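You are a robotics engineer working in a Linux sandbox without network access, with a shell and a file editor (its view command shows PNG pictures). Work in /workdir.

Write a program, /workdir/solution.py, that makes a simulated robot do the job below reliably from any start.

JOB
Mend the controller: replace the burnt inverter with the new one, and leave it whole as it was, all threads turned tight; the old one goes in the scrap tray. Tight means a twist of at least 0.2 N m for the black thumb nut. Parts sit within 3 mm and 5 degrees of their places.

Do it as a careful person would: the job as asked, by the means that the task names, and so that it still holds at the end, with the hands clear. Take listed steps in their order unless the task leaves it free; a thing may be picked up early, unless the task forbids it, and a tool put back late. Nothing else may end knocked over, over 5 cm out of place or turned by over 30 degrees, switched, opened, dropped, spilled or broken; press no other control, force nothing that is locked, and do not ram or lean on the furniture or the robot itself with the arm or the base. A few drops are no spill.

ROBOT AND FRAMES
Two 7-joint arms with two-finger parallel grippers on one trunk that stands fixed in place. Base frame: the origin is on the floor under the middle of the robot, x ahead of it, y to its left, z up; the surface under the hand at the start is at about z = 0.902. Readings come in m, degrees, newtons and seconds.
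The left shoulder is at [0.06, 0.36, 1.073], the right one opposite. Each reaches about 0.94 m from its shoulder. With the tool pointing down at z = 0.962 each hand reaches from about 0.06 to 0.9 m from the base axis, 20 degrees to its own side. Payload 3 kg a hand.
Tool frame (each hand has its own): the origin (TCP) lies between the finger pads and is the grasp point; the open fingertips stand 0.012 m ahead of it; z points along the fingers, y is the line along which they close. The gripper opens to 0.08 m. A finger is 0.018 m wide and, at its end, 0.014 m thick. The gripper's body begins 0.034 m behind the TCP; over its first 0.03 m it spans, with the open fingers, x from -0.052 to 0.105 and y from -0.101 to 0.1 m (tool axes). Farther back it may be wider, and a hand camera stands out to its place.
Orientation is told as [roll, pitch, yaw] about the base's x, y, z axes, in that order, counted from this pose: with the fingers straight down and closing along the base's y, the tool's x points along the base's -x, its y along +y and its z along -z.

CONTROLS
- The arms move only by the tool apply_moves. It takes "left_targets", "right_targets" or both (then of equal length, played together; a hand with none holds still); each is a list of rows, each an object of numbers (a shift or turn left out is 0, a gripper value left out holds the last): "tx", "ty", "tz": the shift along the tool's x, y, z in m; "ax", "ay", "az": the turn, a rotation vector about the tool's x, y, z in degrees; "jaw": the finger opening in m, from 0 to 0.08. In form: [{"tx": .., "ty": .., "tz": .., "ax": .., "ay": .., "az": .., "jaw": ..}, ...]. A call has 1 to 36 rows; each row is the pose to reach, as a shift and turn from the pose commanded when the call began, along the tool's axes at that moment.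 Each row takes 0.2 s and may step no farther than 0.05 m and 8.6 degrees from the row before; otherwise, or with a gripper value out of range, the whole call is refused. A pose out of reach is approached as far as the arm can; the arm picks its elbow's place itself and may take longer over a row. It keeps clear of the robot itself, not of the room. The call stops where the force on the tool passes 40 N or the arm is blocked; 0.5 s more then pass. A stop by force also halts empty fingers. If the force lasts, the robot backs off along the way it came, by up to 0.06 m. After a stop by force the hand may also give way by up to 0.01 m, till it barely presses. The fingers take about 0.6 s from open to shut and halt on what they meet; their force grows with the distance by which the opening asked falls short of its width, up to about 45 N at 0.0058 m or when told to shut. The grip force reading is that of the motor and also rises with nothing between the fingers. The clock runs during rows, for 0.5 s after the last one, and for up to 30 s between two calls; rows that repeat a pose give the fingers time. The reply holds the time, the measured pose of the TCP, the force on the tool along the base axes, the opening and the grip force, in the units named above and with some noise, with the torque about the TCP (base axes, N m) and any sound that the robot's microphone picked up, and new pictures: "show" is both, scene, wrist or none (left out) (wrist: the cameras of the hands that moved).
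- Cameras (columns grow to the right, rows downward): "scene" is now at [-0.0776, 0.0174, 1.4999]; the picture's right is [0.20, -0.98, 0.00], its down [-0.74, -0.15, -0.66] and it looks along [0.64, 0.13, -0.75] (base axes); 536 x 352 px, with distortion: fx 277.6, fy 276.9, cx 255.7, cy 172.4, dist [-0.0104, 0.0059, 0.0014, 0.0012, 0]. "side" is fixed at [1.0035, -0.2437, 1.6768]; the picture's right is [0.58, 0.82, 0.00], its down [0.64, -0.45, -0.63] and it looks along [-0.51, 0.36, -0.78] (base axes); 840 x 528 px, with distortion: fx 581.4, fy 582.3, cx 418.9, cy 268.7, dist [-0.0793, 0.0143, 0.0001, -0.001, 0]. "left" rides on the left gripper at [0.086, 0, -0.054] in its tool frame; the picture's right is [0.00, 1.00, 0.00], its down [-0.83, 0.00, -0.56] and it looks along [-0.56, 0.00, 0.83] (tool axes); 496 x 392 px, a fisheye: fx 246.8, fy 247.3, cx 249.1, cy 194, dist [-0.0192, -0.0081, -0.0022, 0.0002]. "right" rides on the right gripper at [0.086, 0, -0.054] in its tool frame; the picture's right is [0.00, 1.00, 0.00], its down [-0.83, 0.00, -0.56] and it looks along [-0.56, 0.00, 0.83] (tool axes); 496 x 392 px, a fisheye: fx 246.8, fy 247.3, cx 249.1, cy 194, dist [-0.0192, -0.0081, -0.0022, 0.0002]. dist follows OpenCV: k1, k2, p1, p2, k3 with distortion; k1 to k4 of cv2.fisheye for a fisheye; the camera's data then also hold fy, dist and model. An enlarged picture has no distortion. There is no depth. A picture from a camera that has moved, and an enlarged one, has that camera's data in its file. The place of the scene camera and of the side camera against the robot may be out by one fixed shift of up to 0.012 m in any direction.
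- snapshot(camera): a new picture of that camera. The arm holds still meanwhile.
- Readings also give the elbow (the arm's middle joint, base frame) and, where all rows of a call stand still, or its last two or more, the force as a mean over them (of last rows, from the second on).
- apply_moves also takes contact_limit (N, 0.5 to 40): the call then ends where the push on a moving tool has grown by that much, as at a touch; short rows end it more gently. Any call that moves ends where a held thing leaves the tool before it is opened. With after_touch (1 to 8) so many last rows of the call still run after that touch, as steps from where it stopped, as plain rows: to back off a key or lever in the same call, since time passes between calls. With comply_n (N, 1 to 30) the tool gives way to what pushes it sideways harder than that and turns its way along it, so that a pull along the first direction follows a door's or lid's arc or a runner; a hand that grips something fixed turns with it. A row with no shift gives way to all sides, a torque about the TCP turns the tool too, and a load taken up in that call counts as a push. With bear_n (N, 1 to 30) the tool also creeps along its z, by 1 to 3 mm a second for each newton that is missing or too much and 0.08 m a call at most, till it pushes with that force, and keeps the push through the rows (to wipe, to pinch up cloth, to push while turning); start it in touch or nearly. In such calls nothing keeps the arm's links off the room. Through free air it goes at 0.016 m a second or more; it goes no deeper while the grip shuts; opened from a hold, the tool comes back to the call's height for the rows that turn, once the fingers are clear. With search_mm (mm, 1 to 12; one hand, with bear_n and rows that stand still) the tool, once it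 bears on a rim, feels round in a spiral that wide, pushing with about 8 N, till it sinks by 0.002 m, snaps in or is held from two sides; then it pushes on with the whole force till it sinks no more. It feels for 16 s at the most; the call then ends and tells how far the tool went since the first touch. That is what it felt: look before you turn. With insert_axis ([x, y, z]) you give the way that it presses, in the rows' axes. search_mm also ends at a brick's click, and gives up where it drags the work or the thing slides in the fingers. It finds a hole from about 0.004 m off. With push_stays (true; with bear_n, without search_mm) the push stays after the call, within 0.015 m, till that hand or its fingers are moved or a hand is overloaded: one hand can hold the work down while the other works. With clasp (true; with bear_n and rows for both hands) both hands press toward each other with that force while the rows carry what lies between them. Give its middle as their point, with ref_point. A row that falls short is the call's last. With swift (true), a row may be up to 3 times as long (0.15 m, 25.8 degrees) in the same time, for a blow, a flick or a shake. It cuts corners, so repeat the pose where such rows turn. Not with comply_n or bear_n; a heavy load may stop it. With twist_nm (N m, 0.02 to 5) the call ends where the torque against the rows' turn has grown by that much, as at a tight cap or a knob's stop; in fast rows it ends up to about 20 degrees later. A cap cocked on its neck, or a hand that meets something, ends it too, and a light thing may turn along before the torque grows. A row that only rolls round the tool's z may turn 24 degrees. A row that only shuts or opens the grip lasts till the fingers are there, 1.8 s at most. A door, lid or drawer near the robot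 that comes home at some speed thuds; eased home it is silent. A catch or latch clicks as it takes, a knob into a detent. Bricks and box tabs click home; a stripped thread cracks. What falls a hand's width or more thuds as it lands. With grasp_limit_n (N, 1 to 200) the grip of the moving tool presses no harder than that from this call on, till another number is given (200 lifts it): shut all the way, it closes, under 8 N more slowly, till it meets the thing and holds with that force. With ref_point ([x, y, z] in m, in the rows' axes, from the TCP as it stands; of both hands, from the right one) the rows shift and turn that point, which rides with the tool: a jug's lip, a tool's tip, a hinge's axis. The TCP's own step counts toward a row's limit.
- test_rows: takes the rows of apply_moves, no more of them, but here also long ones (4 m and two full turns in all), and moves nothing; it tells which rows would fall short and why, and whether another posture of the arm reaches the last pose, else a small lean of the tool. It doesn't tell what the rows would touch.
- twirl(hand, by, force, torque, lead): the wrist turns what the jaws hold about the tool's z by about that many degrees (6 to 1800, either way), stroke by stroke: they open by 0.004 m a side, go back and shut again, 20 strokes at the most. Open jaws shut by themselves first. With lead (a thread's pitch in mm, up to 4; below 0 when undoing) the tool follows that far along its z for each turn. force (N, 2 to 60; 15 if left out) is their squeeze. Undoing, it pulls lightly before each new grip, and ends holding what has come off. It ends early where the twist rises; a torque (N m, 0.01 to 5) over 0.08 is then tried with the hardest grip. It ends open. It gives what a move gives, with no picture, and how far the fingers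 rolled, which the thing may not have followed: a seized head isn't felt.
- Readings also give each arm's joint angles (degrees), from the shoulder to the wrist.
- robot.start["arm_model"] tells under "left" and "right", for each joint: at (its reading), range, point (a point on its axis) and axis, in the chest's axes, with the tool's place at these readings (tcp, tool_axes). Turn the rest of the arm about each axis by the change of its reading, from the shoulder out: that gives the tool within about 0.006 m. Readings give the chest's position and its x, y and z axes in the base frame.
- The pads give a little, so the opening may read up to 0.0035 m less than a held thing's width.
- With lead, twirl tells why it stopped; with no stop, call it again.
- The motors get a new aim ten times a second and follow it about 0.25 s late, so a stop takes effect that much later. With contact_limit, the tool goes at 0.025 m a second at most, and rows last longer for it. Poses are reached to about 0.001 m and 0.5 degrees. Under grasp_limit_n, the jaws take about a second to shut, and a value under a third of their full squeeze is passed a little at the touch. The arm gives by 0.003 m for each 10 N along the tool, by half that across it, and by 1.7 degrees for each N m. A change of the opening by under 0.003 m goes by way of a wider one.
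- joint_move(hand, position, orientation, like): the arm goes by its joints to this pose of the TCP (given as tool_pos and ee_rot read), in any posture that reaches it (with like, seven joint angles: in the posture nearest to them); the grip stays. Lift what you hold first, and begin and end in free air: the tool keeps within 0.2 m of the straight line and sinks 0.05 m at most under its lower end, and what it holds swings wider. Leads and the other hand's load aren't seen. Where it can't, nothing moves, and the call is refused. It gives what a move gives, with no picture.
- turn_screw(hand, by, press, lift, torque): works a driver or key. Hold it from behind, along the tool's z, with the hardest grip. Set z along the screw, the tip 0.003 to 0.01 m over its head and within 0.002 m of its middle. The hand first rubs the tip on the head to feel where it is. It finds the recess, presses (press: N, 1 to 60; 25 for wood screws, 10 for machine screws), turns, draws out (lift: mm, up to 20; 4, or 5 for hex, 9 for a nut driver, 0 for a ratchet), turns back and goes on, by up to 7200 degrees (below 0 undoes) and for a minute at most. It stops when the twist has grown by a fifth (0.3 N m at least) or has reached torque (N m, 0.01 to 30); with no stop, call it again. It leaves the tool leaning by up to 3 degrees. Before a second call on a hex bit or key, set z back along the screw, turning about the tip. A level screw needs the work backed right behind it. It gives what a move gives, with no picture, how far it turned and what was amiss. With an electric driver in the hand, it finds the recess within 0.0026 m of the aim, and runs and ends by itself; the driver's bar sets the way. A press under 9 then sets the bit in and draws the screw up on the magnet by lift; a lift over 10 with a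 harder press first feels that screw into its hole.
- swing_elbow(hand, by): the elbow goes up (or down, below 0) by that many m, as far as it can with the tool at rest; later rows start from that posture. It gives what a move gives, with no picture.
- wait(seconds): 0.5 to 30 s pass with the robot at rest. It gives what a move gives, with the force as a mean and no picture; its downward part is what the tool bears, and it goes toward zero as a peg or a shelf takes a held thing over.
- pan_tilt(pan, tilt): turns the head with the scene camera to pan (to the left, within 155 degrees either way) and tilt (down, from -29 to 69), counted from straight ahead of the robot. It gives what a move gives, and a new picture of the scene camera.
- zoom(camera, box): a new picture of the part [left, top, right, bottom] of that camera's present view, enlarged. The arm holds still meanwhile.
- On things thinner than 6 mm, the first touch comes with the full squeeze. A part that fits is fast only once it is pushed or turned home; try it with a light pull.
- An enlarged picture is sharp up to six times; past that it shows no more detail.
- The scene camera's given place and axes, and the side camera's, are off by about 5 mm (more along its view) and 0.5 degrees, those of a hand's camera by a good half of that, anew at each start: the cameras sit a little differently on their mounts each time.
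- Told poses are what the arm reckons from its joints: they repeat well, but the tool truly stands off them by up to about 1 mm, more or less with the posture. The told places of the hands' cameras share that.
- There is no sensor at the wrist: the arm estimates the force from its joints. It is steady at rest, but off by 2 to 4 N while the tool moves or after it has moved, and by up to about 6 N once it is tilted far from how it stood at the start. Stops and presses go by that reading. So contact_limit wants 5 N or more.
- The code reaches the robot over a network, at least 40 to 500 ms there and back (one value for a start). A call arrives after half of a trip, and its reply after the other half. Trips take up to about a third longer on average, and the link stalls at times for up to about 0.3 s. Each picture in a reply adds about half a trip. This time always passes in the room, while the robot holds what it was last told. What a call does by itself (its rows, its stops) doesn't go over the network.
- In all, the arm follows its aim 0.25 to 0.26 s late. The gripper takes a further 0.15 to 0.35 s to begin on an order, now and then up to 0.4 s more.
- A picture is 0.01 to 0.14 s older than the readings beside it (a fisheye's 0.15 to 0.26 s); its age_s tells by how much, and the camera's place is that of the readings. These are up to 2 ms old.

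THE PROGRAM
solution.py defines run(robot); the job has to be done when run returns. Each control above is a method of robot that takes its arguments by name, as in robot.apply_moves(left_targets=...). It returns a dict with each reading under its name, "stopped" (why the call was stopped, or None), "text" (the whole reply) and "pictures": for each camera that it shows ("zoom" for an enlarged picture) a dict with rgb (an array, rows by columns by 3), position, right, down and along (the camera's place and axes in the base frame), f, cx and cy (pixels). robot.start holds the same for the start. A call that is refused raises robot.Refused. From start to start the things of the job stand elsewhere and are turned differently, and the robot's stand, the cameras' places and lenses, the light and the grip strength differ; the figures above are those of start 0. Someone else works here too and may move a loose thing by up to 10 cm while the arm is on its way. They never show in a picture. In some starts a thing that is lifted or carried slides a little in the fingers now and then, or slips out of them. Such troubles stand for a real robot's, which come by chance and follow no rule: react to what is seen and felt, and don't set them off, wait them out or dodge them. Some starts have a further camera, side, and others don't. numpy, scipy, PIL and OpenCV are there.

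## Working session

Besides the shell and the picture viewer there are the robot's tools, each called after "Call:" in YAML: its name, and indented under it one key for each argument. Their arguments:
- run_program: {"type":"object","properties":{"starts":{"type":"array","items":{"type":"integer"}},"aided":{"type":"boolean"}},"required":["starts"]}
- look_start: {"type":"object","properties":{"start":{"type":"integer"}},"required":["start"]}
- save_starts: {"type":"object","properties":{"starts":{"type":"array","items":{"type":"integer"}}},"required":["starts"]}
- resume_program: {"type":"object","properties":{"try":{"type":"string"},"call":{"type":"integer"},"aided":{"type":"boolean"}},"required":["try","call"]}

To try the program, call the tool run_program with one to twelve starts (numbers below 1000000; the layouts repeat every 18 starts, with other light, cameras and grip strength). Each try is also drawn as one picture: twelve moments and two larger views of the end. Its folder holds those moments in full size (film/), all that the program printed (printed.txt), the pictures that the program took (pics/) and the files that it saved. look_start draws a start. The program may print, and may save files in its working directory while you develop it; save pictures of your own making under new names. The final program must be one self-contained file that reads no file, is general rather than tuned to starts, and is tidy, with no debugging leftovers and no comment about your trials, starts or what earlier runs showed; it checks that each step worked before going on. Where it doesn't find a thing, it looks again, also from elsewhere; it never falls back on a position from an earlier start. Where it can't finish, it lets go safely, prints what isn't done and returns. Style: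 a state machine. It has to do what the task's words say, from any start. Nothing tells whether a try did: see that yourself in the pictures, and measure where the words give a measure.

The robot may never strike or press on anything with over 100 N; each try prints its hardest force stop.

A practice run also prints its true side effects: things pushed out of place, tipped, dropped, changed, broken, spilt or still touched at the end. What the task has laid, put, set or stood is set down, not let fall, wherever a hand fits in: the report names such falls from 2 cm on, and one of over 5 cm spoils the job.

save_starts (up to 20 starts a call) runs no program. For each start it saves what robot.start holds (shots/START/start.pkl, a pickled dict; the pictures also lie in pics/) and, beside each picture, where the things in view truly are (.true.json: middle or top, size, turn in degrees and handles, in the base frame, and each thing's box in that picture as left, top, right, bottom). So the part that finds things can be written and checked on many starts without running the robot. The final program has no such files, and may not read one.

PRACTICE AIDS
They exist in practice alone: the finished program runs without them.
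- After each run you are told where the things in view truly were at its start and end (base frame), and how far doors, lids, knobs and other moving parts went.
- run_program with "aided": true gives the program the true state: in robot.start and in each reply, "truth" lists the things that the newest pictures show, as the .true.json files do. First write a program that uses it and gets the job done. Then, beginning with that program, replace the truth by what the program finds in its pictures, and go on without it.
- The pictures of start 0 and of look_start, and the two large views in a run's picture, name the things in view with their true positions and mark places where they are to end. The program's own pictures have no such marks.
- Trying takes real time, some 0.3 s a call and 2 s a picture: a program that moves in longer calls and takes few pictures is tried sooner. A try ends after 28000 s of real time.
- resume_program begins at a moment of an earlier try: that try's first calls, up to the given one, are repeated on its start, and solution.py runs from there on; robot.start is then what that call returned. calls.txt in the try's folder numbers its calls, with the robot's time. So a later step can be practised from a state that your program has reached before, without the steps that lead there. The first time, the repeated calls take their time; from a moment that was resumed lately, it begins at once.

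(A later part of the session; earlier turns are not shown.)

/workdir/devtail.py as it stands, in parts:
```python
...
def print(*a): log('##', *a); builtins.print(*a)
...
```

```bash
cd /workdir && cat src/f_job.py
```

```text
# ---------------------------------------------------------------- the job

class Job(Worker):
    """The state machine. A state does what is still to do of its step, and names the next state."""

    PITCH = 1.25 * MM
    STROKE = 240           # a multiple of the 30 degrees between a nut's corners, which the pads' grooves take
    THREAD = 9 * MM        # a nut that has risen this far is free
    NUT_OPENING, STUD_OPENING = 0.036, 0.028
    LIGHT_GRIP = 14        # lets a nut follow its thread between the pads
    TIGHT, TIGHT_ENOUGH = 0.5, 0.3         # N m; well over what is asked, as the reading is coarse
    PLUG_PUSH = 24
    TRIES = 5

    def __init__(self, robot):
        self.base = Thing("controller", BASE)
        self.cover = Thing("cover", COVER, self.base, pose(UP * 51 * MM))
        self.nuts = [Thing("thumb nut", NUT, self.base, pose(np.array([end * STUD_X, 0, 85]) * MM))
                     for end in (1, -1)]
        self.burnt = Thing("burnt inverter", BURNT, self.base)
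        self.sound = Thing("sound inverter", MODULE, self.base)
        self.spare = Thing("new inverter", MODULE, self.base)
        self.tray, self.holder = Thing("scrap tray", TRAY), Thing("spares holder", HOLDER)
        super().__init__(robot, [self.base, self.cover, *self.nuts, self.burnt, self.sound, self.spare,
                                 self.tray, self.holder])
        self.first_pose, self.drawn_by, self.scrapped = None, np.zeros(3), False
        self.states = {"find the things": self.find_things,
                       "bring the controller within reach": self.draw_near,
                       "take the nuts off": self.remove_nuts,
                       "take the cover off": self.remove_cover,
                       "pull the burnt inverter": self.pull_burnt,
                       "put the burnt inverter in the scrap tray": self.scrap_burnt,
                       "plug the new inverter in": self.fit_spare,
                       "put the cover on": self.fit_cover,
                       "do the nuts up tight": self.fit_nuts,
                       "put the controller back": self.put_back}

    def run(self):
        """Steps through the states. After trouble it looks again and repeats the state."""
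        pending, failures = list(self.states), 0
        while pending and failures < self.TRIES:
            try:
                if failures:
                    self.clear_hands()
                    self.look_round()
                self.states[pending[0]]()
                pending, failures = pending[1:], 0
            except Trouble as trouble:
                print(f"{pending[0]}: {trouble}")
                failures += 1
        with contextlib.suppress(Trouble):
            self.clear_hands()
        print("Not done: " + "; ".join(pending) if pending else "The controller is mended.")

    def clear_hands(self):
        for arm in sorted(self.arms, key=lambda arm: arm.load is not None):
            if arm.load:
                with contextlib.suppress(Trouble):
                    self.put_aside(arm)
            if arm.load:
                arm.move(shifted(arm.pose, UP * (Bench.HEIGHT - arm.pose[2, 3])), step=4 * MM, touch=6)
            if apart(arm.pose, arm.parking) > 0.01:
                arm.let_go()
                arm.park()

    def look_round(self):
        loose = [self.cover, self.spare, *self.nuts]
        needed = [self.cover if self.cover.seated else self.base] + [part for part in loose if not part.seated]
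        scrap = [self.tray] + [self.burnt] * (self.burnt.seat is not None and not self.burnt.seated)
        if self.scrapped:
            self.survey(needed, also=[self.tray, self.holder])
        else:
            self.survey(needed + scrap, also=[self.holder])

    def work_spots(self):
        """Where the hands will need room."""
        return [self.spare.at, *place(self.base.pose, [(0.1, 0, 0), (-0.1, 0, 0)])]

    def lay_aside(self, thing):
        """Sees to it that a thing lies on the bench, clear of the controller."""
        low = thing.at[2] - thing.kind.hang(thing.pose) < Bench.HEIGHT + 20 * MM
        if not low or BASE.distance(self.base.pose, place(thing.pose, thing.kind.skin)).min() < 5 * MM:
            arm, goal = self.take(thing, shun=self.work_spots())
            self.set_down(arm, goal)
            self.locate(arm, thing, arm.pose)

    def is_home(self, thing, within, turned):
        turn = min(angle_between(thing.pose @ flip, thing.home) for flip in (np.eye(4), HALF_TURN))
        return length((thing.pose - thing.home)[:3, 3]) < within and turn < turned

    def in_socket(self, module):
        return self.is_home(module, 10 * MM, 15)

    # the states

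    def find_things(self):
        if not self.base.known:
            self.look_round()
        self.first_pose, *_ = [thing.pose for thing in (self.base, self.spare, self.tray)]

    def draw_near(self):
        if self.in_reach(self.base.pose, 6 * MM):
            return
        for distance, way in itertools.product(np.arange(10, 101, 5) * MM, (180, 150, -150, 120, -120)):
            goal = shifted(self.base.pose, level((0, 0, 0), way)[:3, 0] * distance)
            others = self.bench.solids(but=[self.base, self.cover, *self.nuts])
            points = np.vstack([self.bench.clutter] + [place(frame, kind.skin) for kind, frame in others])
            if BASE.distance(goal, points).min() > 8 * MM and self.in_reach(goal, 12 * MM):
                self.shift_controller(goal)
                return
        raise Trouble("the controller is out of reach")

    def remove_nuts(self):
        for nut in self.nuts:
            if self.on_stud(nut):
                self.put_aside(self.unscrew(nut), self.work_spots())
        for nut in self.nuts:
            self.lay_aside(nut)

    def remove_cover(self):
        self.lay_aside(self.cover)

    def pull_burnt(self):
        if self.burnt.seat is None:
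            self.tell_modules()
        if not self.in_socket(self.burnt):
            return
        self.burnt.seated = True
        plan = self.plan_pull(self.bench, self.burnt)
        if not plan:
            raise Trouble("the two hands find no room at the controller")
        puller, grip, hold = plan
        helper = self.other(puller)
        puller.park()
        self.locate(helper, self.base, self.base.pose @ hold)
        self.reach_round(helper, self.base.pose @ hold, self.STUD_OPENING)
        unloaded = helper.force()
        helper.jaws(0)
        if not 3 * MM < helper.width < 11 * MM:
            raise Trouble("the fingers did not close on the stud")
        pressed = helper.press(22, unloaded)
        away = 0.07 * (unit(self.burnt.at - helper.pose[:3, 3]) + unit(puller.shoulder - self.burnt.at))
        puller.travel(shifted(self.burnt.pose @ grip.frame, away))
        self.locate(puller, self.base, self.burnt.pose @ grip.frame)
        self.reach_round(puller, self.burnt.pose @ grip.frame, opening_for(grip))
        puller.seize(self.burnt, grip)
        puller.move(shifted(puller.pose, UP * 18 * MM), step=1.5 * MM)
        helper.ease_off(pressed)
        helper.jaws(self.STUD_OPENING)
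        helper.move(helper.pose @ pose((0, 0, -0.06)))
        helper.park()

    def scrap_burnt(self):
        if not any(arm.load for arm in self.arms) and self.in_tray(self.burnt):
            self.scrapped = True
            return
        arm = next((arm for arm in self.arms if arm.load), None) or self.take(self.burnt, self.tray_places())[0]
        if not self.plan_scrap(arm):
            self.put_aside(arm, shun=self.spare.at)
            arm = self.take(self.burnt, self.tray_places())[0]
        self.locate(arm, self.tray, self.plan_scrap(arm, must=True).goal @ inverse(arm.load_pose))
        self.set_down(arm, self.plan_scrap(arm, must=True).goal)
        self.locate(arm, self.tray, arm.pose)
        self.locate(arm, self.burnt, arm.pose)
        self.scrapped = self.in_tray(self.burnt)
        if not self.scrapped:
            raise Trouble("the burnt inverter is not in the tray")

    def fit_spare(self):
        if self.in_socket(self.spare):
            arm, _ = self.take(self.spare, [self.spare.pose])
            arm.move(shifted(arm.pose, -UP * 18 * MM), step=1.5 * MM, touch=self.PLUG_PUSH)
        else:
            arm, _ = self.take(self.spare, [self.spare.home])
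            self.plug_in(arm)
        arm.let_go()
        self.check_home(arm, self.spare)

    def fit_cover(self):
        if not self.is_home(self.cover, 2 * MM, 2):
            arm, _ = self.take(self.cover, [self.cover.home])
            self.locate(arm, self.base, self.cover.home @ inverse(arm.load_pose))
            self.slip_on(arm, self.cover.home, above=24 * MM, within=2.5 * MM)
            arm.let_go()
            self.check_home(arm, self.cover)
        self.cover.seated = True

    def fit_nuts(self):
        for nut in self.nuts:
            if not self.on_stud(nut):
                self.start_nut(nut)
            if not nut.seated:
                self.screw_down(nut)

    def put_back(self):
        if length(self.drawn_by) > 0.03 or angle_between(self.base.pose, self.first_pose) > 20:
            self.shift_controller(pose(self.base.at - self.drawn_by, turn_of(self.first_pose)))

    # the controller as a whole

    def in_reach(self, frame, margin):
        """Whether the arms could do their work with the controller there, or a little farther off."""
        base = Thing("controller", BASE)
        base.pose = shifted(frame, (margin, 0, 0))
        modules = [Thing("inverter", BURNT, base, seat) for seat in SOCKETS]
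        studs = place(base.pose, np.array([(STUD_X, 0, 125), (-STUD_X, 0, 125)]) * MM)
        return (all(self.handiest(stud).stretch(tool_pose(stud, 0)) < Arm.STRETCH for stud in studs)
                and all(self.plan_pull(Bench([base, *modules]), module) for module in modules))

    def shift_controller(self, goal):
        """Eases the shut controller along the bench by its cover."""
        target = goal @ self.cover.seat
        plans = [(arm.stretch(self.cover.pose @ grip.frame) + grip.cost / 50, arm, grip)
                 for arm, grip in itertools.product(self.arms, COVER.grips)
                 if abs(arm.roll(target @ grip.frame)) < 120]
        _, arm, grip = min(plans, key=lambda plan: plan[0])
        self.other(arm).park()
        self.locate(arm, self.cover, self.cover.pose @ grip.frame)
        self.reach_round(arm, self.cover.pose @ grip.frame, 0.08)
        arm.jaws(0)
        tool = target @ grip.frame
        tool[2, 3] = arm.pose[2, 3]
        arm.move(shifted(arm.pose, UP * 2 * MM), shifted(tool, UP * 2 * MM), tool, step=3 * MM)
        arm.let_go()
        self.drawn_by += goal[:3, 3] - self.base.at
        self.base.pose = goal
        self.locate(arm, self.cover, tool)

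    def check_home(self, arm, part):
        """Measures a part and the controller in the same views."""
        part.pose = part.home
        views = self.close_views(arm, arm.pose, part.at, part.kind.radius + 30 * MM, [part, self.base])
        if self.refit(part, [part.home], views, 3):
            for view in views:
                view.blockers.append((part.kind, part.pose))
            self.refit(self.base, [self.base.pose], views, 2)
            if self.is_home(part, 3 * MM, 5):
                part.seated = True
                return
        raise Trouble(f"the {part.name} does not sit in its place")

    def slip_on(self, arm, goal, above, within, push=6):
        """Lowers the load from just above its goal till it is nearly there, trying round about if need be."""
        arm.travel(goal @ inverse(arm.load_pose))
        if not arm.measure_load(arm.load.kind.likeness):
            raise Trouble(f"the {arm.load.name} is not seen in the fingers as it should be")
        arm.travel(goal @ inverse(arm.load_pose))
        arm.lower(shifted(goal, UP * above) @ inverse(arm.load_pose))
        for offset in ((0, 0), *disc(3.2, sides=6)):
            arm.measure_load(0.4)       # down here a stud may be in the way
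            tool = goal @ pose(np.append(offset, 0) * MM) @ inverse(arm.load_pose)
            arm.settle(shifted(tool, UP * above), 0.3 * MM)
            if arm.push_down(tool, within, push):
                return
            arm.move(shifted(tool, UP * above))
        raise Trouble(f"the {arm.load.name} does not go into its place")

    # the inverters

    def tell_modules(self):
        """Sees which inverter is the burnt one, and which way the sound one's label reads."""
        arm = self.handiest(self.base.at)
        self.other(arm).park()
        tools = [self.base.pose @ tool_pose(UP * 0.14, yaw, lean) for yaw in (90, -90) for lean in (0, 15, 30)]
        views = self.locate(arm, self.base, min(tools, key=arm.strain))
        scorch = [likeness(BURNT, self.base.pose @ seat, 1, views) for seat in SOCKETS]
        if abs(scorch[0] - scorch[1]) < 0.2:
            raise Trouble("it is not clear which inverter is burnt")
        self.burnt.seat, self.sound.seat = SOCKETS if scorch[0] > scorch[1] else SOCKETS[::-1]
        self.spare.seat = self.burnt.seat
        self.burnt.seated = self.sound.seated = True
        self.lettering = label_patch(views[0], self.sound.pose)

    def plan_pull(self, bench, module):
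        """The arm and grip for an inverter, and the other hand's hold on a stud, well apart; or None."""
        base = module.carrier.pose
        pulls = Planner(bench, module, itertools.product(self.arms, module.kind.grips)).holds(module.pose)
        holds = [tool_pose(np.array([end * STUD_X, 0, STUD_TOP - 11]) * MM, yaw, lean)
                 for end in (1, -1) for yaw in range(0, 360, 15) for lean in (-50, -40, -30, 30, 40, 50)]
        options = []
        for helper in self.arms:
            easy = [(helper.strain(base @ hold), hold) for hold in holds]
            easy = [(strain, hold, helper.skeleton(base @ hold)) for strain, hold in easy if strain < np.inf]
            for pull in (pull for pull in pulls if pull.arm is not helper):
                tool = module.pose @ pull.grip.frame
                bones = np.vstack([pull.arm.skeleton(stop) for stop in (tool, pull.arm.raised(tool))])
                gaps = [(distance.cdist(bones, others).min(), strain, hold) for strain, hold, others in easy]
                options += [(pull.cost + strain / 2 - 30 * gap, pull, hold) for gap, strain, hold in gaps if gap > Arm.GAP]
        for _, pull, hold in sorted(options, key=lambda option: option[0]):
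            beside = [(hand_shape(55), shifted(module.pose @ pull.grip.frame, UP * rise)) for rise in (0, 0.03, 0.06)]
            if bench.leaves_room(base @ hold, self.STUD_OPENING, beside=beside):
                return pull.arm, pull.grip, hold
        return None

    def tray_places(self):
        floor = [place(self.tray.pose, np.array([x, 0, -13]) * MM) for x in (0, 20, -20)]
        return [BURNT.resting(BURNT.rests[0], spot, yaw) for spot in floor for yaw in range(0, 360, 30)]

    def plan_scrap(self, arm, must=False):
        holds = [Plan(0, arm, Grip(inverse(arm.load_pose), arm.width, 0), arm.pose @ arm.load_pose)]
        plan = Planner(self.bench, self.burnt, []).carry(holds, self.tray_places())
        if must and not plan:
            raise Trouble("the scrap tray is out of reach")
        return plan

    def in_tray(self, thing):
        return (abs(place(inverse(self.tray.pose), thing.at)) < np.array([58, 48, 18]) * MM).all()

    def plug_in(self, arm):
        socket = self.spare.home
        views = self.close_views(arm, socket @ inverse(arm.load_pose), socket[:3, 3] - UP * 12 * MM, 0.06, [self.base])
        if not self.refit(self.base, [self.base.pose], views, 3):
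            raise Trouble("the controller is not where it was")
        self.slip_on(arm, self.spare.home, above=14 * MM, within=4.5 * MM, push=self.PLUG_PUSH)

    # the thumb nuts

    def on_stud(self, nut):
        return apart(nut.pose, nut.home) < 10 * MM and -8 * MM < nut.at[2] - nut.home[2, 3] < 15 * MM

    def nut_tool(self, arm, nut, way):
        """The upright grasp on two corners of a nut from which a stroke in this way begins."""
        yaw = arm.middle_yaw(nut.at) - way * self.STROKE / 2
        return tool_pose(nut.at + UP * 8 * MM, yaw + wrap(heading(nut.pose[:, 0]) - yaw, 30))

    def locate_nut(self, arm, nut, tool):
        """Measures the cover and a nut on its stud in the same views."""
        views = self.close_views(arm, tool, nut.at, 40 * MM, [self.base, self.cover, nut])
        offset = inverse(self.cover.pose) @ nut.pose
        if not (self.refit(self.cover, [self.cover.pose], views, 3)
                and self.refit(nut, [self.cover.pose @ offset], views, 2) and self.on_stud(nut)):
            raise Trouble("the nut is not where it was")

    def reach_nut(self, nut, way):
        arm = self.handiest(nut.at)
        self.other(arm).park()
        nut.unseat()
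        self.locate_nut(arm, nut, self.nut_tool(arm, nut, way))
        self.reach_round(arm, self.nut_tool(arm, nut, way), self.NUT_OPENING + 5 * MM)
        return arm

    def stroke(self, arm, back, turn, rise, grip):
        """Opens, rolls back, grips, and turns; angles count anticlockwise from above."""
        rows = [row(STILL, jaw=self.NUT_OPENING)] * bool(back)
        rows += [row((0, 0, 0, 0, 0, -yaw)) for yaw in rolls(0, back)]
        rows += [row((0, 0, 0, 0, 0, -back), jaw=0.0)]
        rows += [row((0, 0, -rise * (yaw - back) / turn, 0, 0, -yaw)) for yaw in rolls(back, back + turn)]
        arm.play(rows, grasp_limit_n=grip)
        if abs(arm.width - 24.5 * MM) > 3 * MM:
            raise Trouble("the fingers did not close on the nut")

    def grip_hard(self, arm):
        """Grips a nut hard and presses on it, so that the controller does not turn along."""
        unloaded = arm.force()
        self.stroke(arm, 0, 0, 0, FULL_GRIP)
        return arm.press(18, unloaded)

    def unscrew(self, nut):
        """Ends with the nut in the hand, above its stud."""
        arm = self.reach_nut(nut, 1)
        lead = self.PITCH * self.STROKE / 360
        pressed = self.grip_hard(arm)
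        arm.play([row((0, 0, 0, 0, 0, -yaw)) for yaw in range(6, 91, 6)])
        arm.ease_off(pressed)
        self.stroke(arm, -90, self.STROKE, lead, self.LIGHT_GRIP)
        to_go = self.THREAD - max(0.0, nut.at[2] - nut.home[2, 3] - 1.5 * MM)
        for strokes, rise in ((int(to_go / lead), lead), (2, 0), (2, 0)):
            for _ in range(strokes):
                self.stroke(arm, -self.STROKE, self.STROKE, rise, self.LIGHT_GRIP)
            if self.comes_free(arm, nut):
                arm.seize(nut, NUT.grips[0])
                arm.rise()
                return arm
        raise Trouble("the nut does not come off its stud")

    def cover_in_sight(self, arm, nut):
        """Where the cover seems to be, from the hand that holds a nut; it may have turned about that."""
        blockers = self.bench.solids(but=[self.cover, self.base, nut]) + [(NUT, arm.pose @ inverse(NUT.grips[0].frame))]
        views = arm.zoom((nut.at + self.cover.at) / 2, 0.07, blockers)
        turned = [level(nut.at, yaw) @ shifted(self.cover.pose, -nut.at) for yaw in (-18, -12, -6, 6)]
        return best_fit(COVER, around(self.cover.pose, 7 * MM) + turned, views, (3, 3, 0, 0, 0, 3))[0]

    def comes_free(self, arm, nut):
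        """Lifts a nut a little; if the cover is felt or seen to follow, lowers it again."""
        arm.jaws(0)
        start, before = arm.pose, self.cover_in_sight(arm, nut)
        held_fast = arm.move(shifted(start, UP * 8 * MM), step=MM, touch=6)
        if not held_fast and apart(before, self.cover_in_sight(arm, nut)) < 2 * MM:
            return True
        arm.move(start, step=2 * MM, touch=8)
        return False

    def start_nut(self, nut):
        """Slips a nut over its stud's tip, down to the thread."""
        seats = [nut.home @ flip @ level(UP * 0, yaw) for yaw in range(0, 360, 30)
                 for flip in (np.eye(4), pose(turn=(180, 0, 0)))]
        arm, goal = self.take(nut, seats)
        tip = shifted(nut.home, UP * 11 * MM)
        views = self.close_views(arm, shifted(goal, UP * 0.045) @ inverse(arm.load_pose), tip[:3, 3], 35 * MM,
                                 [self.base, self.cover])
        if not self.refit(self.cover, [self.cover.pose], views, 2):
            raise Trouble("the controller is not where it was")
        tip, match = fit_edges(STUD, shifted(nut.home, UP * 11 * MM), views, (0.6, 0.6, 0.4, 0, 0, 0))
        goal[:3, 3] = tip[:3, 3] - UP * 4 * MM
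        self.slip_on(arm, goal, above=15 * MM, within=5 * MM, push=5)
        arm.let_go()

    def screw_down(self, nut):
        """Runs a nut down lightly to just over the cover, and then turns it tight."""
        arm = self.reach_nut(nut, -1)
        loose_turn = 360 * (nut.at[2] - nut.home[2, 3] - 0.9 * MM) / self.PITCH
        back = 0
        while loose_turn > 30:
            turn = min(self.STROKE, loose_turn)
            self.stroke(arm, back, -turn, -self.PITCH * turn / 360, self.LIGHT_GRIP)
            back, loose_turn = turn, loose_turn - turn
        tight = any(self.tighten(arm, nut, back) for back in (back, *[self.STROKE] * 3))
        arm.let_go()
        nut.pose = nut.home
        self.locate_nut(arm, nut, arm.pose)
        if not tight or nut.at[2] - nut.home[2, 3] > 1.5 * MM:
            raise Trouble("the nut is not tight on the cover")
        nut.seated = True

    def tighten(self, arm, nut, back):
        """One stroke in small steps with the hardest grip; tells whether the nut came tight in it.

        The lower twist has to do once the nut's corners wedge the pads apart, or the cover turns along.
        """
        arm.play([row(STILL, jaw=self.NUT_OPENING)] + [row((0, 0, 0, 0, 0, -yaw)) for yaw in rolls(0, back)])
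        untwisted = arm.twist()
        pressed = self.grip_hard(arm)
        cover, narrowest, step = self.cover_in_sight(arm, nut), arm.width, self.STROKE / 36
        twists, tight = [0.0, 0.0], False
        while not tight and len(twists) < 38:
            arm.play([row((0, 0, self.PITCH * step / 360, 0, 0, step))])
            twists.append(arm.read("moment")[2] - untwisted)
            twist, narrowest = (twists[-2] + max(twists[-3], twists[-1])) / 2, min(narrowest, arm.width)
            tight = twist > self.TIGHT or twist > self.TIGHT_ENOUGH and (
                arm.width > narrowest + 0.6 * MM or angle_between(cover, self.cover_in_sight(arm, nut)) > 2.5)
        arm.ease_off(pressed)
        return tight


def run(robot):
    Job(robot).run()
```

```bash
cd /workdir && cat devtail.py inj.py ed.py lg.sh fv.py refit.py; ls runs | tail -30
```

```text
# ======== dev only
import builtins, pickle, time, traceback
_f = open('log.txt', 'w'); _J = {}; _FITS = []
np.set_printoptions(precision=2, suppress=True, linewidth=200)
def log(*a): builtins.print('%6.1f' % _J['link'].readings['time_s'] if 'link' in _J else '', *a, file=_f, flush=True)
def print(*a): log('##', *a); builtins.print(*a)
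def _ps(F):
    if F is None: return 'None'
    t, y = tilt_and_yaw(F); return '(%.1f %.1f %.1f y%.1f t%.1f)' % (*F[:3, 3] * 1000, y, length(t))
def _ts(F): return _ps(F @ FINGERS_DOWN)
_KN = {id(v): k for k, v in list(globals().items()) if isinstance(v, Kind)}
_TN = dict(NUT='black thumb nut', COVER='blue controller cover', MODULE='inverter', BURNT='burnt inverter', TRAY='scrap tray', HOLDER='spares holder', BASE='motor controller base')
def _truth(kind, F):
    ts = [t for t in _J['link'].readings.get('truth') or [] if t['name'] == _TN.get(_KN[id(kind)])]
    if not ts or F is None: return ''
    c = F[:3, 3] + (UP * .048 if kind is BASE else 0); t = min(ts, key=lambda t: length(c - t['centre']))
    return 'err %s yaw %s tilt %s' % ((c - t['centre']) * 1000, t['yaw'], t['tilt'])
def _wrap(cls, name, after):
    f = getattr(cls, name) if cls else globals()[name]
    def g(*a, **k):
        r = f(*a, **k); after(r, *a, **k); return r
    if cls: setattr(cls, name, g)
    else: globals()[name] = g
_wrap(Link, '__init__', lambda r, s, robot: _J.update(link=s))
def _call(r, s, c, **k):
    for l in r['text'].splitlines():
        if l.startswith('heard') or 'short' in l: log('   >>', l[:160])
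    if c == 'swing_elbow': log('  elbow', k['hand'], r[k['hand'] + '_elbow'], r[k['hand'] + '_joint angles'])
    if r.get('stopped'): log('   stop:', r['stopped'][:90])
_wrap(Link, 'call', _call)
def _vi(r, s, picture, *a, **k): s.pic = {k: v for k, v in picture.items() if k != 'rgb'}
_wrap(View, '__init__', _vi)
def _bf(r, kind, guesses, views, spread):
    vs = []
    for v in views:
        if not hasattr(v, 'jpg'): v.jpg = cv2.imencode('.jpg', np.uint8(v.rgb), [cv2.IMWRITE_JPEG_QUALITY, 97, cv2.IMWRITE_JPEG_SAMPLING_FACTOR, cv2.IMWRITE_JPEG_SAMPLING_FACTOR_444])[1]
        vs.append((v.pic, v.jpg, v.frame, [(_KN.get(id(s)) or round(2 * abs(s.prisms[7].corners[:, 1]).min() * 1000), f) for s, f in v.blockers], v.mat))
    log('   fit#%d' % len(_FITS), _KN[id(kind)], 'n%d v%d' % (len(guesses), len(views)), _ps(r[0]), 'like %.2f' % r[1], _truth(kind, r[0]) if r[0][2, 3] > .5 else '')
    _FITS.append(dict(kind=_KN[id(kind)], guesses=guesses, views=vs, spread=spread, result=r, truth=_J['link'].readings.get('truth')))
_wrap(None, 'best_fit', _bf)
def _st(a): return '%s %s q%s w%.1f F%s' % (a.name[0], _ts(a.pose), a.read('joint angles').round().astype(int), a.width * 1000, a.read('wrist_force'))
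for _n in ('travel', 'lower', 'seize', 'let_go', 'press'): _wrap(Arm, _n, lambda r, a, *x, _n=_n, **k: log(' ', _n, _st(a)))
_wrap(Arm, 'settle', lambda r, a, g, *x: log('  settle', (a.pose - g)[:3, 3] * 1000, '%.1f' % angle_between(a.pose, g)))
_wrap(Arm, 'move', lambda r, a, *g, **k: k.get('touch') and k['touch'] != 7 and log('  touch', r, _st(a), 'dz %.1f' % ((a.pose - g[-1])[2, 3] * 1000)))
_wrap(Arm, 'calibrate', lambda r, a: log('  calib', a.name, '%.2f' % a.mount_match, (a.mount - a.lens.frame)[:3, 3] * 1000))
_wrap(Arm, 'measure_load', lambda r, a, *x: log('  load', r, a.load_pose[:3, 3] * 1000, _ps(a.pose @ a.load_pose), _truth(a.load.kind, a.pose @ a.load_pose)))
_wrap(Arm, 'twist', lambda r, a: _J.setdefault('T', []).append('T%.2f' % r))
_wrap(Job, 'comes_free', lambda r, j, a, *x: log('  free', r))
_wrap(Arm, 'lift_elbow', lambda r, a: a.link.readings['text'].startswith('x') and log(''))
def _pl(r, a, rows, **k):
    if len(rows) == 1 and rows[0]['az'] > 1:
        ts = [t for t in a.link.readings.get('truth') or [] if t['name'] == 'black thumb nut']; b = [t['yaw'] for t in a.link.readings.get('truth') or [] if 'cover' in t['name']]
        _J.setdefault('T', []).append('%.1f/%d/%.2f/%s/%s' % (a.width * 1000, a.read('wrist_force')[2], a.read('moment')[2], ts and int(min(ts, key=lambda t: length(a.pose[:3, 3] - t['centre']))['yaw']), b and int(b[0])))
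_wrap(Arm, 'play', _pl)
_wrap(Job, 'tighten', lambda r, j, a, *x: log('  tighten', r, len(_J['T']), _J['T'][0], *_J.pop('T')[-9 if r else -2:]))
_wrap(Job, 'stroke', lambda r, j, a, *x: log('  stroke', _st(a)))
_wrap(None, 'likeness', lambda r, k, f, m, v: m == 1 and log('  scorch %.2f' % r))
_wrap(None, 'reads_same_way', lambda r, *a: log('  label same', r))
def run(robot):
    t = time.process_time(); job = Job(robot)
    for k, f in list(job.states.items()):
        def g(k=k, f=f): pickle.dump((job.bench.bare, job.bench.top, job.bench.clutter, [(t.seated, t.loose_pose, t.seat) for t in job.bench.things]), open('bench%d.pkl' % list(job.states).index(k), 'ab')); log('STATE', k, 'cpu %.0f' % (time.process_time() - t)); f()
        job.states[k] = g
    try:
        if 'prepare' in globals(): prepare(job)
        job.run()
    except Exception: print(traceback.format_exc()[-900:])
    log('END cpu %.0f' % (time.process_time() - t))
    pickle.dump(_FITS, open('fits.pkl', 'wb'))
def prepare(job):
    rng = np.random.default_rng(int(job.arms[0].lens.rgb.sum()) % 100000); done = set(); S = {}
    def sz(r, a, thing, grip):
        key = (id(thing), job.spare.seated); S.clear()
        if key not in done and rng.random() < .5: S.update(arm=a, n=int(rng.integers(16 if thing is job.burnt else 4, 55)))
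        done.add(key)
    _wrap(Arm, 'seize', sz)
    play = Arm.play
    def pl(a, rows, **k):
        if S.get('arm') is a and a.load:
            if S['n'] < len(rows):
                n = S['n']; S.clear()
                if n: play(a, rows[:n], **k)
                log('## INJECT', a.load.name, _ps(a.pose @ a.load_pose))
                a.link.call('apply_moves', **{a.name + '_targets': [row(STILL, jaw=min(.08, a.width + .012))] * 3})
                return play(a, [row(STILL, jaw=0.0)])
            S['n'] -= len(rows)
        return play(a, rows, **k)
    Arm.play = pl
def sub(f,a,b):
    f='/workdir/src/'+f if not f.startswith('/') and not f.startswith('dev') else f
    s=open(f).read(); assert s.count(a)==1,(f,s.count(a),a); open(f,'w').write(s.replace(a,b))

def between(f,a,b,new):
    f='/workdir/src/'+f; s=open(f).read(); i=s.index(a); j=s.index(b,i) if b else len(s); open(f,'w').write(s[:i]+new+s[j:])
#!/bin/bash
# lg.sh run t0 t1 [extra exclude regex]
awk -v a=$2 -v b=$3 '$1>=a && $1<=b' /workdir/runs/$1/log.txt | grep -v -E "travel|calib|settle|changed by as much${4:+|$4}" | sed -E -e 's/q\[[^]]*\]//' -e 's/ +/ /g' | cut -c1-140
from vis import *
_c={}
def fits(run):
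    if run not in _c: _c[run]=pickle.load(open(f'/workdir/runs/{run}/fits.pkl','rb'))
    return _c[run]
def getfit(run,i):
    F=fits(run)[i]; vs=[]
    for pic,jpg,frame,bl,mat in F['views']:
        p=dict(pic,rgb=cv2.imdecode(jpg,1))
        vs.append(View(p,frame,[(globals()[n] if isinstance(n,str) else hand_shape(n),f) for n,f in bl],mat))
    return globals()[F['kind']],F,vs
def ps(F):
    t,y=tilt_and_yaw(F); return '(%.1f %.1f %.1f y%.1f t%.1f)'%(*F[:3,3]*1000,y,length(t))
if __name__=='__main__':
    import sys
    w=int(sys.argv[1]); ims=[]
    for a in sys.argv[2:]:
        if 'start' in a: run=a; continue
        items=[]
        for i in a.split(','):
            k,F,vs=getfit(run,int(i)); items.append((k,F['result'][0]))
        ims+=[over(v,items) for v in vs]
    sheet(ims,min(len(ims),1400//w),w)
from fv import *
import sys
from multiprocessing import Pool
TN = dict(NUT='black thumb nut', COVER='blue controller cover', MODULE='inverter', BURNT='burnt inverter', TRAY='scrap tray', HOLDER='spares holder', BASE='motor controller base')
def terr(F,fr):
    ts=[t for t in F['truth'] or [] if t['name']==TN[F['kind']]]
    if not ts: return ''
    c=fr[:3,3]+(UP*.048 if F['kind']=='BASE' else 0); t=min(ts,key=lambda t:length(c-t['centre']))
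    return '%s tilt %s'%(((c-t['centre'])*1000).round(1) if c[2]>.5 else '',t['tilt'] if c[2]>.5 else [t['tilt'] for t in ts])
def one(a):
    k,F,vs=getfit(*a); r=best_fit(k,F['guesses'],vs,F['spread'])
    return '%s %d %s was %s %.2f now %s %.2f %s'%(a[0][-3:],a[1],F['kind'],ps(F['result'][0]),F['result'][1],ps(r[0]),r[1],terr(F,r[0]))
if __name__=='__main__':
    jobs=[]
    for a in sys.argv[1:]:
        if 'start' in a: run=a
        elif a in TN: jobs+=[(run,i) for i,F in enumerate(fits(run)) if F['kind']==a]
        else: jobs.append((run,int(a)))
    cv2.setNumThreads(1)
    for l in map(one,jobs): print(l)
020_start0
020_start13
020_start17
020_start2
020_start5
020_start7
021_start1
021_start10
021_start11
021_start12
021_start14
021_start15
021_start16
021_start21
021_start35
021_start4
021_start6
021_start8
022_start18
022_start19
022_start20
022_start22
022_start23
022_start24
022_start25
022_start27
022_start30
022_start31
022_start34
022_start35
```

```bash
cd /workdir && for r in runs/022_*; do echo "== $r"; grep -E "^ *[0-9.]+ ##" $r/log.txt | cut -c1-130 | awk '{k=$3$4$5$6$7$8$9$10$11$12; if(k!=p)print; p=k}' | head -9; done; ls runs/022_start34
```

```text
== runs/022_start18
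 164.5 ## take the nuts off: the thumb nut is not where it was
 324.4 ## INJECT thumb nut (588.9 -218.5 998.0 y117.3 t89.9)
 327.3 ## take the nuts off: the thumb nut slipped out of the fingers
 544.6 ## INJECT new inverter (597.2 29.0 980.4 y82.4 t0.0)
 547.7 ## plug the new inverter in: the new inverter slipped out of the fingers
 961.1 ## INJECT thumb nut (593.7 -9.4 1015.8 y23.1 t0.4)
 964.0 ## do the nuts up tight: the thumb nut slipped out of the fingers
1013.4 ## do the nuts up tight: stopped in row 1 (right hand): the force on the tool passed its limit at 40 N (the readings are fr
1057.4 ## do the nuts up tight: the right hand met something on its way down
== runs/022_start19
 142.2 ## INJECT thumb nut (633.9 87.1 1026.0 y79.1 t82.2)
 145.2 ## take the nuts off: the thumb nut slipped out of the fingers
 309.2 ## take the nuts off: the thumb nut is not where it was
 366.2 ## take the nuts off: the thumb nut cannot be gripped as it must be
 487.3 ## Not done: take the nuts off; take the cover off; pull the burnt inverter; put the burnt inverter in the scrap tray; plug
== runs/022_start20
 189.2 ## INJECT thumb nut (589.8 200.3 912.4 y29.9 t90.0)
 201.8 ## take the nuts off: the thumb nut is not where it was
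 384.2 ## INJECT thumb nut (627.3 -107.7 1026.6 y156.1 t66.7)
 387.8 ## take the nuts off: the thumb nut slipped out of the fingers
 473.6 ## INJECT cover (849.6 -250.0 935.8 y60.0 t0.2)
 584.1 ## INJECT burnt inverter (710.9 -193.4 1010.0 y90.0 t0.4)
 588.0 ## put the burnt inverter in the scrap tray: the burnt inverter slipped out of the fingers
 692.5 ## plug the new inverter in: the fingers did not close on the new inverter
 790.9 ## plug the new inverter in: the controller is not where it was
== runs/022_start22
 156.3 ## INJECT thumb nut (694.8 51.4 1026.4 y2.3 t52.8)
 159.4 ## take the nuts off: the thumb nut slipped out of the fingers
 341.8 ## take the nuts off: the thumb nut is not where it was
 447.0 ## INJECT cover (718.2 -12.2 1018.6 y86.0 t0.4)
 450.3 ## take the cover off: the cover slipped out of the fingers
 625.2 ## INJECT burnt inverter (711.5 -195.2 1034.4 y89.8 t0.4)
 629.6 ## put the burnt inverter in the scrap tray: the burnt inverter slipped out of the fingers
 717.1 ## INJECT new inverter (717.4 -32.5 960.8 y86.0 t0.2)
1210.3 ## The controller is mended.
== runs/022_start23
 180.1 ## take the nuts off: the thumb nut is not where it was
 359.8 ## INJECT thumb nut (769.2 149.3 956.3 y-118.4 t97.4)
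 363.1 ## take the nuts off: the thumb nut slipped out of the fingers
 428.8 ## INJECT cover (629.6 109.4 1007.1 y142.9 t0.3)
 432.8 ## take the cover off: the cover slipped out of the fingers
 620.0 ## INJECT burnt inverter (652.3 -66.6 1033.5 y120.2 t0.1)
 623.6 ## put the burnt inverter in the scrap tray: the burnt inverter slipped out of the fingers
 846.3 ## INJECT thumb nut (617.3 86.2 1051.7 y81.7 t0.1)
 849.9 ## do the nuts up tight: the thumb nut slipped out of the fingers
== runs/022_start24
 161.4 ## INJECT thumb nut (604.7 135.3 1026.1 y84.3 t85.8)
 164.7 ## take the nuts off: the thumb nut slipped out of the fingers
 358.4 ## take the nuts off: the thumb nut is not where it was
 419.2 ## INJECT cover (691.4 44.8 1006.1 y87.9 t0.2)
 422.9 ## take the cover off: the cover slipped out of the fingers
 598.4 ## INJECT burnt inverter (708.0 -99.1 1056.4 y90.0 t0.0)
 602.1 ## put the burnt inverter in the scrap tray: the burnt inverter slipped out of the fingers
 954.0 ## Not done: put the burnt inverter in the scrap tray; plug the new inverter in; put the cover on; do the nuts up tight; pu
== runs/022_start25
 155.4 ## take the nuts off: the thumb nut is not where it was
 304.2 ## INJECT thumb nut (639.5 -99.5 1022.4 y153.7 t92.8)
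 307.3 ## take the nuts off: the thumb nut slipped out of the fingers
 371.2 ## INJECT cover (609.7 -0.0 929.1 y90.0 t0.2)
 459.5 ## INJECT burnt inverter (780.3 -195.6 970.6 y59.9 t0.5)
 462.5 ## put the burnt inverter in the scrap tray: the burnt inverter slipped out of the fingers
 621.8 ## do the nuts up tight: the thumb nut is not where it was
 777.2 ## Not done: do the nuts up tight; put the controller back
== runs/022_start27
 191.6 ## take the nuts off: the thumb nut is not where it was
 374.6 ## INJECT thumb nut (642.5 -209.7 1026.0 y-81.6 t89.2)
 378.0 ## take the nuts off: the thumb nut slipped out of the fingers
 453.9 ## INJECT cover (639.5 129.8 1004.2 y90.0 t0.5)
 457.6 ## take the cover off: the cover slipped out of the fingers
 600.8 ## INJECT burnt inverter (760.6 -293.3 1020.6 y90.3 t0.3)
 604.1 ## put the burnt inverter in the scrap tray: the burnt inverter slipped out of the fingers
 709.7 ## INJECT new inverter (740.6 -131.8 975.9 y88.9 t0.2)
 713.1 ## plug the new inverter in: the new inverter slipped out of the fingers
== runs/022_start30
 137.4 ## INJECT thumb nut (590.8 220.3 955.9 y28.6 t89.4)
 140.1 ## take the nuts off: the thumb nut slipped out of the fingers
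 305.1 ## take the nuts off: the thumb nut is not where it was
 350.5 ## INJECT cover (664.5 41.8 995.1 y88.6 t0.1)
 353.4 ## take the cover off: the cover slipped out of the fingers
 549.2 ## plug the new inverter in: the new inverter is not where it was
 788.0 ## Not done: plug the new inverter in; put the cover on; do the nuts up tight; put the controller back
== runs/022_start31
 191.4 ## INJECT thumb nut (690.2 250.7 1023.2 y56.9 t90.3)
 195.5 ## take the nuts off: the thumb nut slipped out of the fingers
 383.1 ## take the nuts off: the thumb nut is not where it was
 458.2 ## take the nuts off: the thumb nut cannot be gripped as it must be
 507.6 ## take the nuts off: the thumb nut is not where it was
 574.4 ## take the nuts off: the thumb nut cannot be gripped as it must be
 583.2 ## Not done: take the nuts off; take the cover off; pull the burnt inverter; put the burnt inverter in the scrap tray; plug
== runs/022_start34
 161.3 ## take the nuts off: the thumb nut is not where it was
 473.7 ## INJECT burnt inverter (644.8 118.1 976.0 y71.1 t0.1)
 477.0 ## put the burnt inverter in the scrap tray: the burnt inverter slipped out of the fingers
 601.1 ## INJECT new inverter (590.1 10.8 1033.9 y-60.3 t0.3)
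 604.0 ## plug the new inverter in: the new inverter slipped out of the fingers
 900.7 ## plug the new inverter in: the left hand met something on its way down
1071.5 ## Not done: plug the new inverter in; put the cover on; do the nuts up tight; put the controller back
== runs/022_start35
 157.4 ## INJECT thumb nut (589.4 -70.2 964.9 y-118.1 t89.7)
 160.2 ## take the nuts off: the thumb nut slipped out of the fingers
 320.3 ## INJECT thumb nut (666.0 -53.6 1026.8 y119.7 t53.4)
 323.3 ## take the nuts off: the thumb nut slipped out of the fingers
 391.9 ## take the nuts off: the thumb nut cannot be gripped as it must be
 533.7 ## Not done: take the nuts off; take the cover off; pull the burnt inverter; put the burnt inverter in the scrap tray; plug
bench0.pkl
bench1.pkl
bench2.pkl
bench3.pkl
bench4.pkl
bench5.pkl
bench6.pkl
calls.txt
film
film.png
fits.pkl
log.txt
pics
printed.txt
solution.py
```

```bash
cd /workdir && awk '$1>=840 && $1<=905' runs/022_start34/log.txt | sed -E 's/ +/ /g' | cut -c1-170; grep -n "" runs/022_start34/calls.txt | awk -F'[ :]+' '{print}' | grep -E " (89[0-9]|90[0-1])\.[0-9]" | cut -c1-260 | head
```

```text
 856.2 travel l (725.0 32.5 1023.3 y30.4 t0.4) q[ 48 43 -33 69 23 74 46] w28.5 F[-1.6 0.3 -0.3]
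 860.9 lower l (724.7 32.7 939.0 y30.4 t0.1) q[ 48 47 -32 74 26 66 44] w28.5 F[-0.6 1.2 1.3]
 860.9 settle [-0.1 0.11 -0.05] 0.2
 862.1 seize l (724.7 32.8 939.1 y30.4 t0.2) q[ 48 47 -32 74 25 66 44] w15.4 F[-1. 1.1 1.8]
 871.2 travel l (737.4 74.8 1048.8 y-120.1 t0.1) q[ 31 37 -12 68 7 75 -101] w15.4 F[-1.1 0.7 1.9]
 871.2 fit#97 MODULE n6 v1 (4.7 -0.0 19.3 y-90.0 t87.5) like 0.72 
 871.2 load True [ 4.72 -0.04 19.32] (739.7 78.9 1029.5 y149.6 t92.6) err [-0.25 -1.07 -1.51] yaw -30.0 tilt 90
 876.9 lower l (737.8 76.6 947.4 y-119.6 t2.8) q[ 29 41 -9 77 10 63 -102] w15.4 F[0.5 1.1 0.4]
 880.2 stop: stopped in row 13 (left hand): the force on the tool changed by as much as was asked; the 
 880.2 touch True l (737.9 76.8 939.8 y-119.9 t2.4) q[ 30 42 -11 77 11 62 -103] w15.4 F[ 0.1 0.3 -0.5] dz 3.5
 884.2 let_go l (738.4 77.2 1023.6 y-119.9 t2.4) q[ 30 38 -11 71 10 72 -102] w28.5 F[ 0.4 0.1 -0.7]
 888.7 travel l (764.3 122.2 1056.7 y-119.8 t60.0) q[ 55 44 -36 77 -40 69 -76] w28.5 F[-2.4 -1.9 -0.6]
 890.1 elbow left [0.2602, 0.184, 1.2619] [49.2, 41.2, -26.3, 76.2, -46.0, 71.5, -73.1]
 891.8 travel l (728.6 62.0 1036.2 y-120.4 t60.3) q[ 54 43 -24 75 -45 76 -70] w28.5 F[-1.3 0.1 -0.1]
 891.8 fit#98 MODULE n7 v2 (740.4 81.4 919.2 y150.2 t90.1) like 0.59 err [ 0.41 1.4 -1.83] yaw -30.0 tilt 90
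 891.8 fit#99 MODULE n1 v2 (740.5 81.6 919.2 y149.8 t90.9) like 0.59 err [ 0.45 1.65 -1.79] yaw -30.0 tilt 90
 895.4 travel l (720.7 47.5 1036.8 y-119.9 t60.3) q[ 54 44 -24 73 -45 78 -70] w28.5 F[-2.7 -0.3 0.6]
 900.7 stop: stopped in row 23 (left hand): the force on the tool changed by as much as was asked; the 
 900.7 ## plug the new inverter in: the left hand met something on its way down
 904.8 let_go l (715.2 36.5 1036.3 y-119.6 t60.0) q[ 54 44 -22 72 -45 80 -69] w41.6 F[-2.4 -0.4 -2.1]
387:387 890.1 s swing_elbow
388:388 891.8 s apply_moves
389:389 891.9 s zoom
390:390 895.4 s apply_moves
391:391 900.7 s apply_moves
392:392 901.8 s apply_moves
```

```bash
cd /workdir && ./lg.sh 022_start34 600 840 "fit#|load" | head -50; echo; grep -E "tighten" runs/022_start22/log.txt | cut -c1-260
```

```text
 601.1 ## INJECT new inverter (590.1 10.8 1033.9 y-60.3 t0.3)
 602.8 >> heard: thud
 604.0 ## plug the new inverter in: the new inverter slipped out of the fingers
 607.0 let_go l (575.2 2.6 1069.5 y-150.3 t29.8) w13.1 F[-1.1 -0.5 -0.3]
 627.8 STATE plug the new inverter in cpu 75
 696.6 lower l (620.3 25.1 937.1 y-151.1 t14.6) w28.5 F[-1.5 0.4 1.6]
 701.6 seize l (621.0 26.3 937.2 y-151.1 t15.1) w15.4 F[-0.7 -0.1 1.5]
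 712.6 lower l (740.9 82.3 945.0 y-120.2 t13.1) w15.4 F[ 0. -1.1 1.2]
 715.0 touch True l (741.3 82.4 937.9 y-120.2 t13.1) w15.4 F[-0.2 1.1 1.2] dz 4.6
 719.0 let_go l (739.2 78.7 1025.1 y-120.2 t13.1) w28.5 F[-1.1 1.5 -0.4]
 789.0 lower l (741.5 82.7 933.8 y-120.2 t15.3) w28.5 F[0.4 0.1 1.1]
 794.0 seize l (740.6 82.6 934.8 y-120.2 t15.3) w15.7 F[ 0.5 0.1 -0.1]
 805.0 lower l (722.7 32.1 941.7 y-149.9 t13.4) w15.7 F[-0.4 0.3 1.3]
 808.0 touch True l (722.7 31.7 935.2 y-149.9 t13.5) w15.7 F[-0.1 1.5 1.3] dz 4.4
 811.9 let_go l (718.2 28.9 1024.7 y-149.9 t13.5) w28.5 F[-1.8 -1. -0.2]

 975.8   tighten False 37 T-0.30 24.5/12/-0.15/104/-94 24.5/11/-0.09/97/-94
1011.7   tighten True 13 T-0.11 25.0/12/0.13/72/-94 25.0/13/0.08/66/-94 25.0/12/0.10/65/-94 24.5/11/-0.01/64/-94 23.8/11/-0.24/64/-94 23.5/12/0.06/63/-94 23.3/11/0.22/58/-94 23.5/12/0.31/52/-94 23.5/10/0.57/46/-94
1196.0   tighten True 23 T-0.04 24.8/12/0.29/79/-94 24.8/14/0.35/72/-94 25.0/15/0.38/66/-94 25.0/13/0.36/62/-94 24.8/15/0.19/61/-94 24.3/15/0.22/61/-94 23.5/13/-0.01/61/-94 23.3/15/0.66/59/-94 23.3/16/0.79/53/-94
```

```bash
cd /workdir && cat > solution.py <<'E'
import numpy as np
from scipy.spatial.transform import Rotation as R
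def run(robot):
    r=robot.wait(seconds=0.5)
    M=R.from_euler('xyz',r['left_ee_rot'],degrees=True).as_matrix()@np.diag([-1,1,-1])
    def go(d,n,**k):
        d=np.array(d)
        r=robot.apply_moves(left_targets=[dict(zip(('tx','ty','tz'),map(float,d*(i+1)/n))) for i in range(n)],**k)
        print(r['left_tool_pos'],r['left_wrist_force'],r['left_moment'],bool(r['stopped']))
    down=np.array([0,0,-1])@M
    go(down*.08,16)
    for i in range(4): go(down*.005,1)
    for i in range(3): go([0,0,.004],1)
    go([0,0,.001],1,show='both')
E
```

```text
(no output)
```

Call:
resume_program:
  try: "022_start34"
  call: 390
  aided: true

```text
start 34: the program ran to its end; ended at 907 s after 10 calls; force stops 0; side effects: mc base is still touched; picture: runs/023_start34/film.png
truly, at the start (base frame, m): motor controller base middle [0.651, 0.136, 0.95], turned -109.0 degrees; inverter middle [0.841, 0.101, 0.923], turned 118.0 degrees; blue controller cover middle [0.651, 0.136, 0.953], turned -109.0 degrees; black thumb nut middle [0.67, 0.192, 0.987], turned -109.0 degrees; black thumb nut middle [0.631, 0.079, 0.987], turned -109.0 degrees; scrap top [0.71, -0.115, 0.906], turned -90.0 degrees; spares holder middle [0.7, 0.29, 0.909], turned -90.0 degrees; scrap tray middle [0.71, -0.115, 0.919], turned -90.0 degrees; parts scale middle [0.698, -0.35, 0.911], turned -90.0 degrees; parts scale tare button middle [0.612, -0.405, 0.921], slid to -0.0 (shut 0.0, open 0.002); safety goggles middle [0.898, 0.25, 0.939], turned -70.0 degrees
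truly, at the end (base frame, m): motor controller base middle [0.651, 0.136, 0.95], turned -109.0 degrees; inverter middle [0.657, 0.155, 0.949], turned -109.0 degrees; inverter middle [0.74, 0.08, 0.921], turned -30.0 degrees; blue controller cover middle [0.59, -0.139, 0.929], turned -90.0 degrees; black thumb nut middle [0.587, 0.275, 0.909], turned 92.0 degrees; black thumb nut middle [0.573, 0.196, 0.909], turned 178.0 degrees; burnt inverter middle [0.711, -0.095, 0.927], turned -119.0 degrees; scrap top [0.71, -0.115, 0.906], turned -90.0 degrees; left rework bench drawer middle [0.696, 0.029, 0.778], slid to 0.0 (shut 0.0, open 0.415); scrap tray middle [0.71, -0.115, 0.919], turned -90.0 degrees; pliers middle [0.942, -0.005, 0.91], turned -60.0 degrees; safety goggles middle [0.898, 0.25, 0.939], turned -70.0 degrees; spares holder middle [0.7, 0.29, 0.909], turned -90.0 degrees; parts scale tare button middle [0.612, -0.405, 0.921], slid to -0.0 (shut 0.0, open 0.002); parts scale middle [0.698, -0.35, 0.911], turned -90.0 degrees; plastic beaker middle [0.998, -0.26, 0.942], turned 0.0 degrees
truly, parts that move: parts scale tare button slides from 0 (shut) to 2 (open) mm: -0 at the start, -0 to -0 on the way, -0 at the end; left rework bench drawer slides from 0 (shut) to 415 (open) mm: 0 at the start, 0 to 0 on the way, 0 at the end
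[0.7212, 0.0466, 0.957] [-2.1, -0.1, 1.6] [-0.3, 0.13, 0.03] False
[0.7215, 0.0477, 0.9517] [-3.4, 0.1, -0.4] [-0.03, -0.03, -0.11] False
[0.7216, 0.0475, 0.9468] [-2.1, -1.2, -0.5] [0.03, -0.07, 0.05] False
[0.7214, 0.0475, 0.9415] [-1.9, 0.2, -0.1] [-0.15, 0.23, -0.11] False
[0.7214, 0.0473, 0.937] [-2.5, -1.4, 0.6] [-0.04, 0.11, -0.02] False
[0.7226, 0.0498, 0.9352] [-2.7, -0.9, 0.0] [0.0, 0.01, -0.12] False
[0.7242, 0.0515, 0.933] [-2.3, -4.8, 2.4] [-0.02, 0.28, 0.27] False
[0.7245, 0.0526, 0.9321] [-6.9, -17.0, 10.0] [0.88, 0.95, 1.96] False
[0.7245, 0.0534, 0.9316] [-4.2, -8.9, 4.3] [0.31, 0.32, 0.75] False
```

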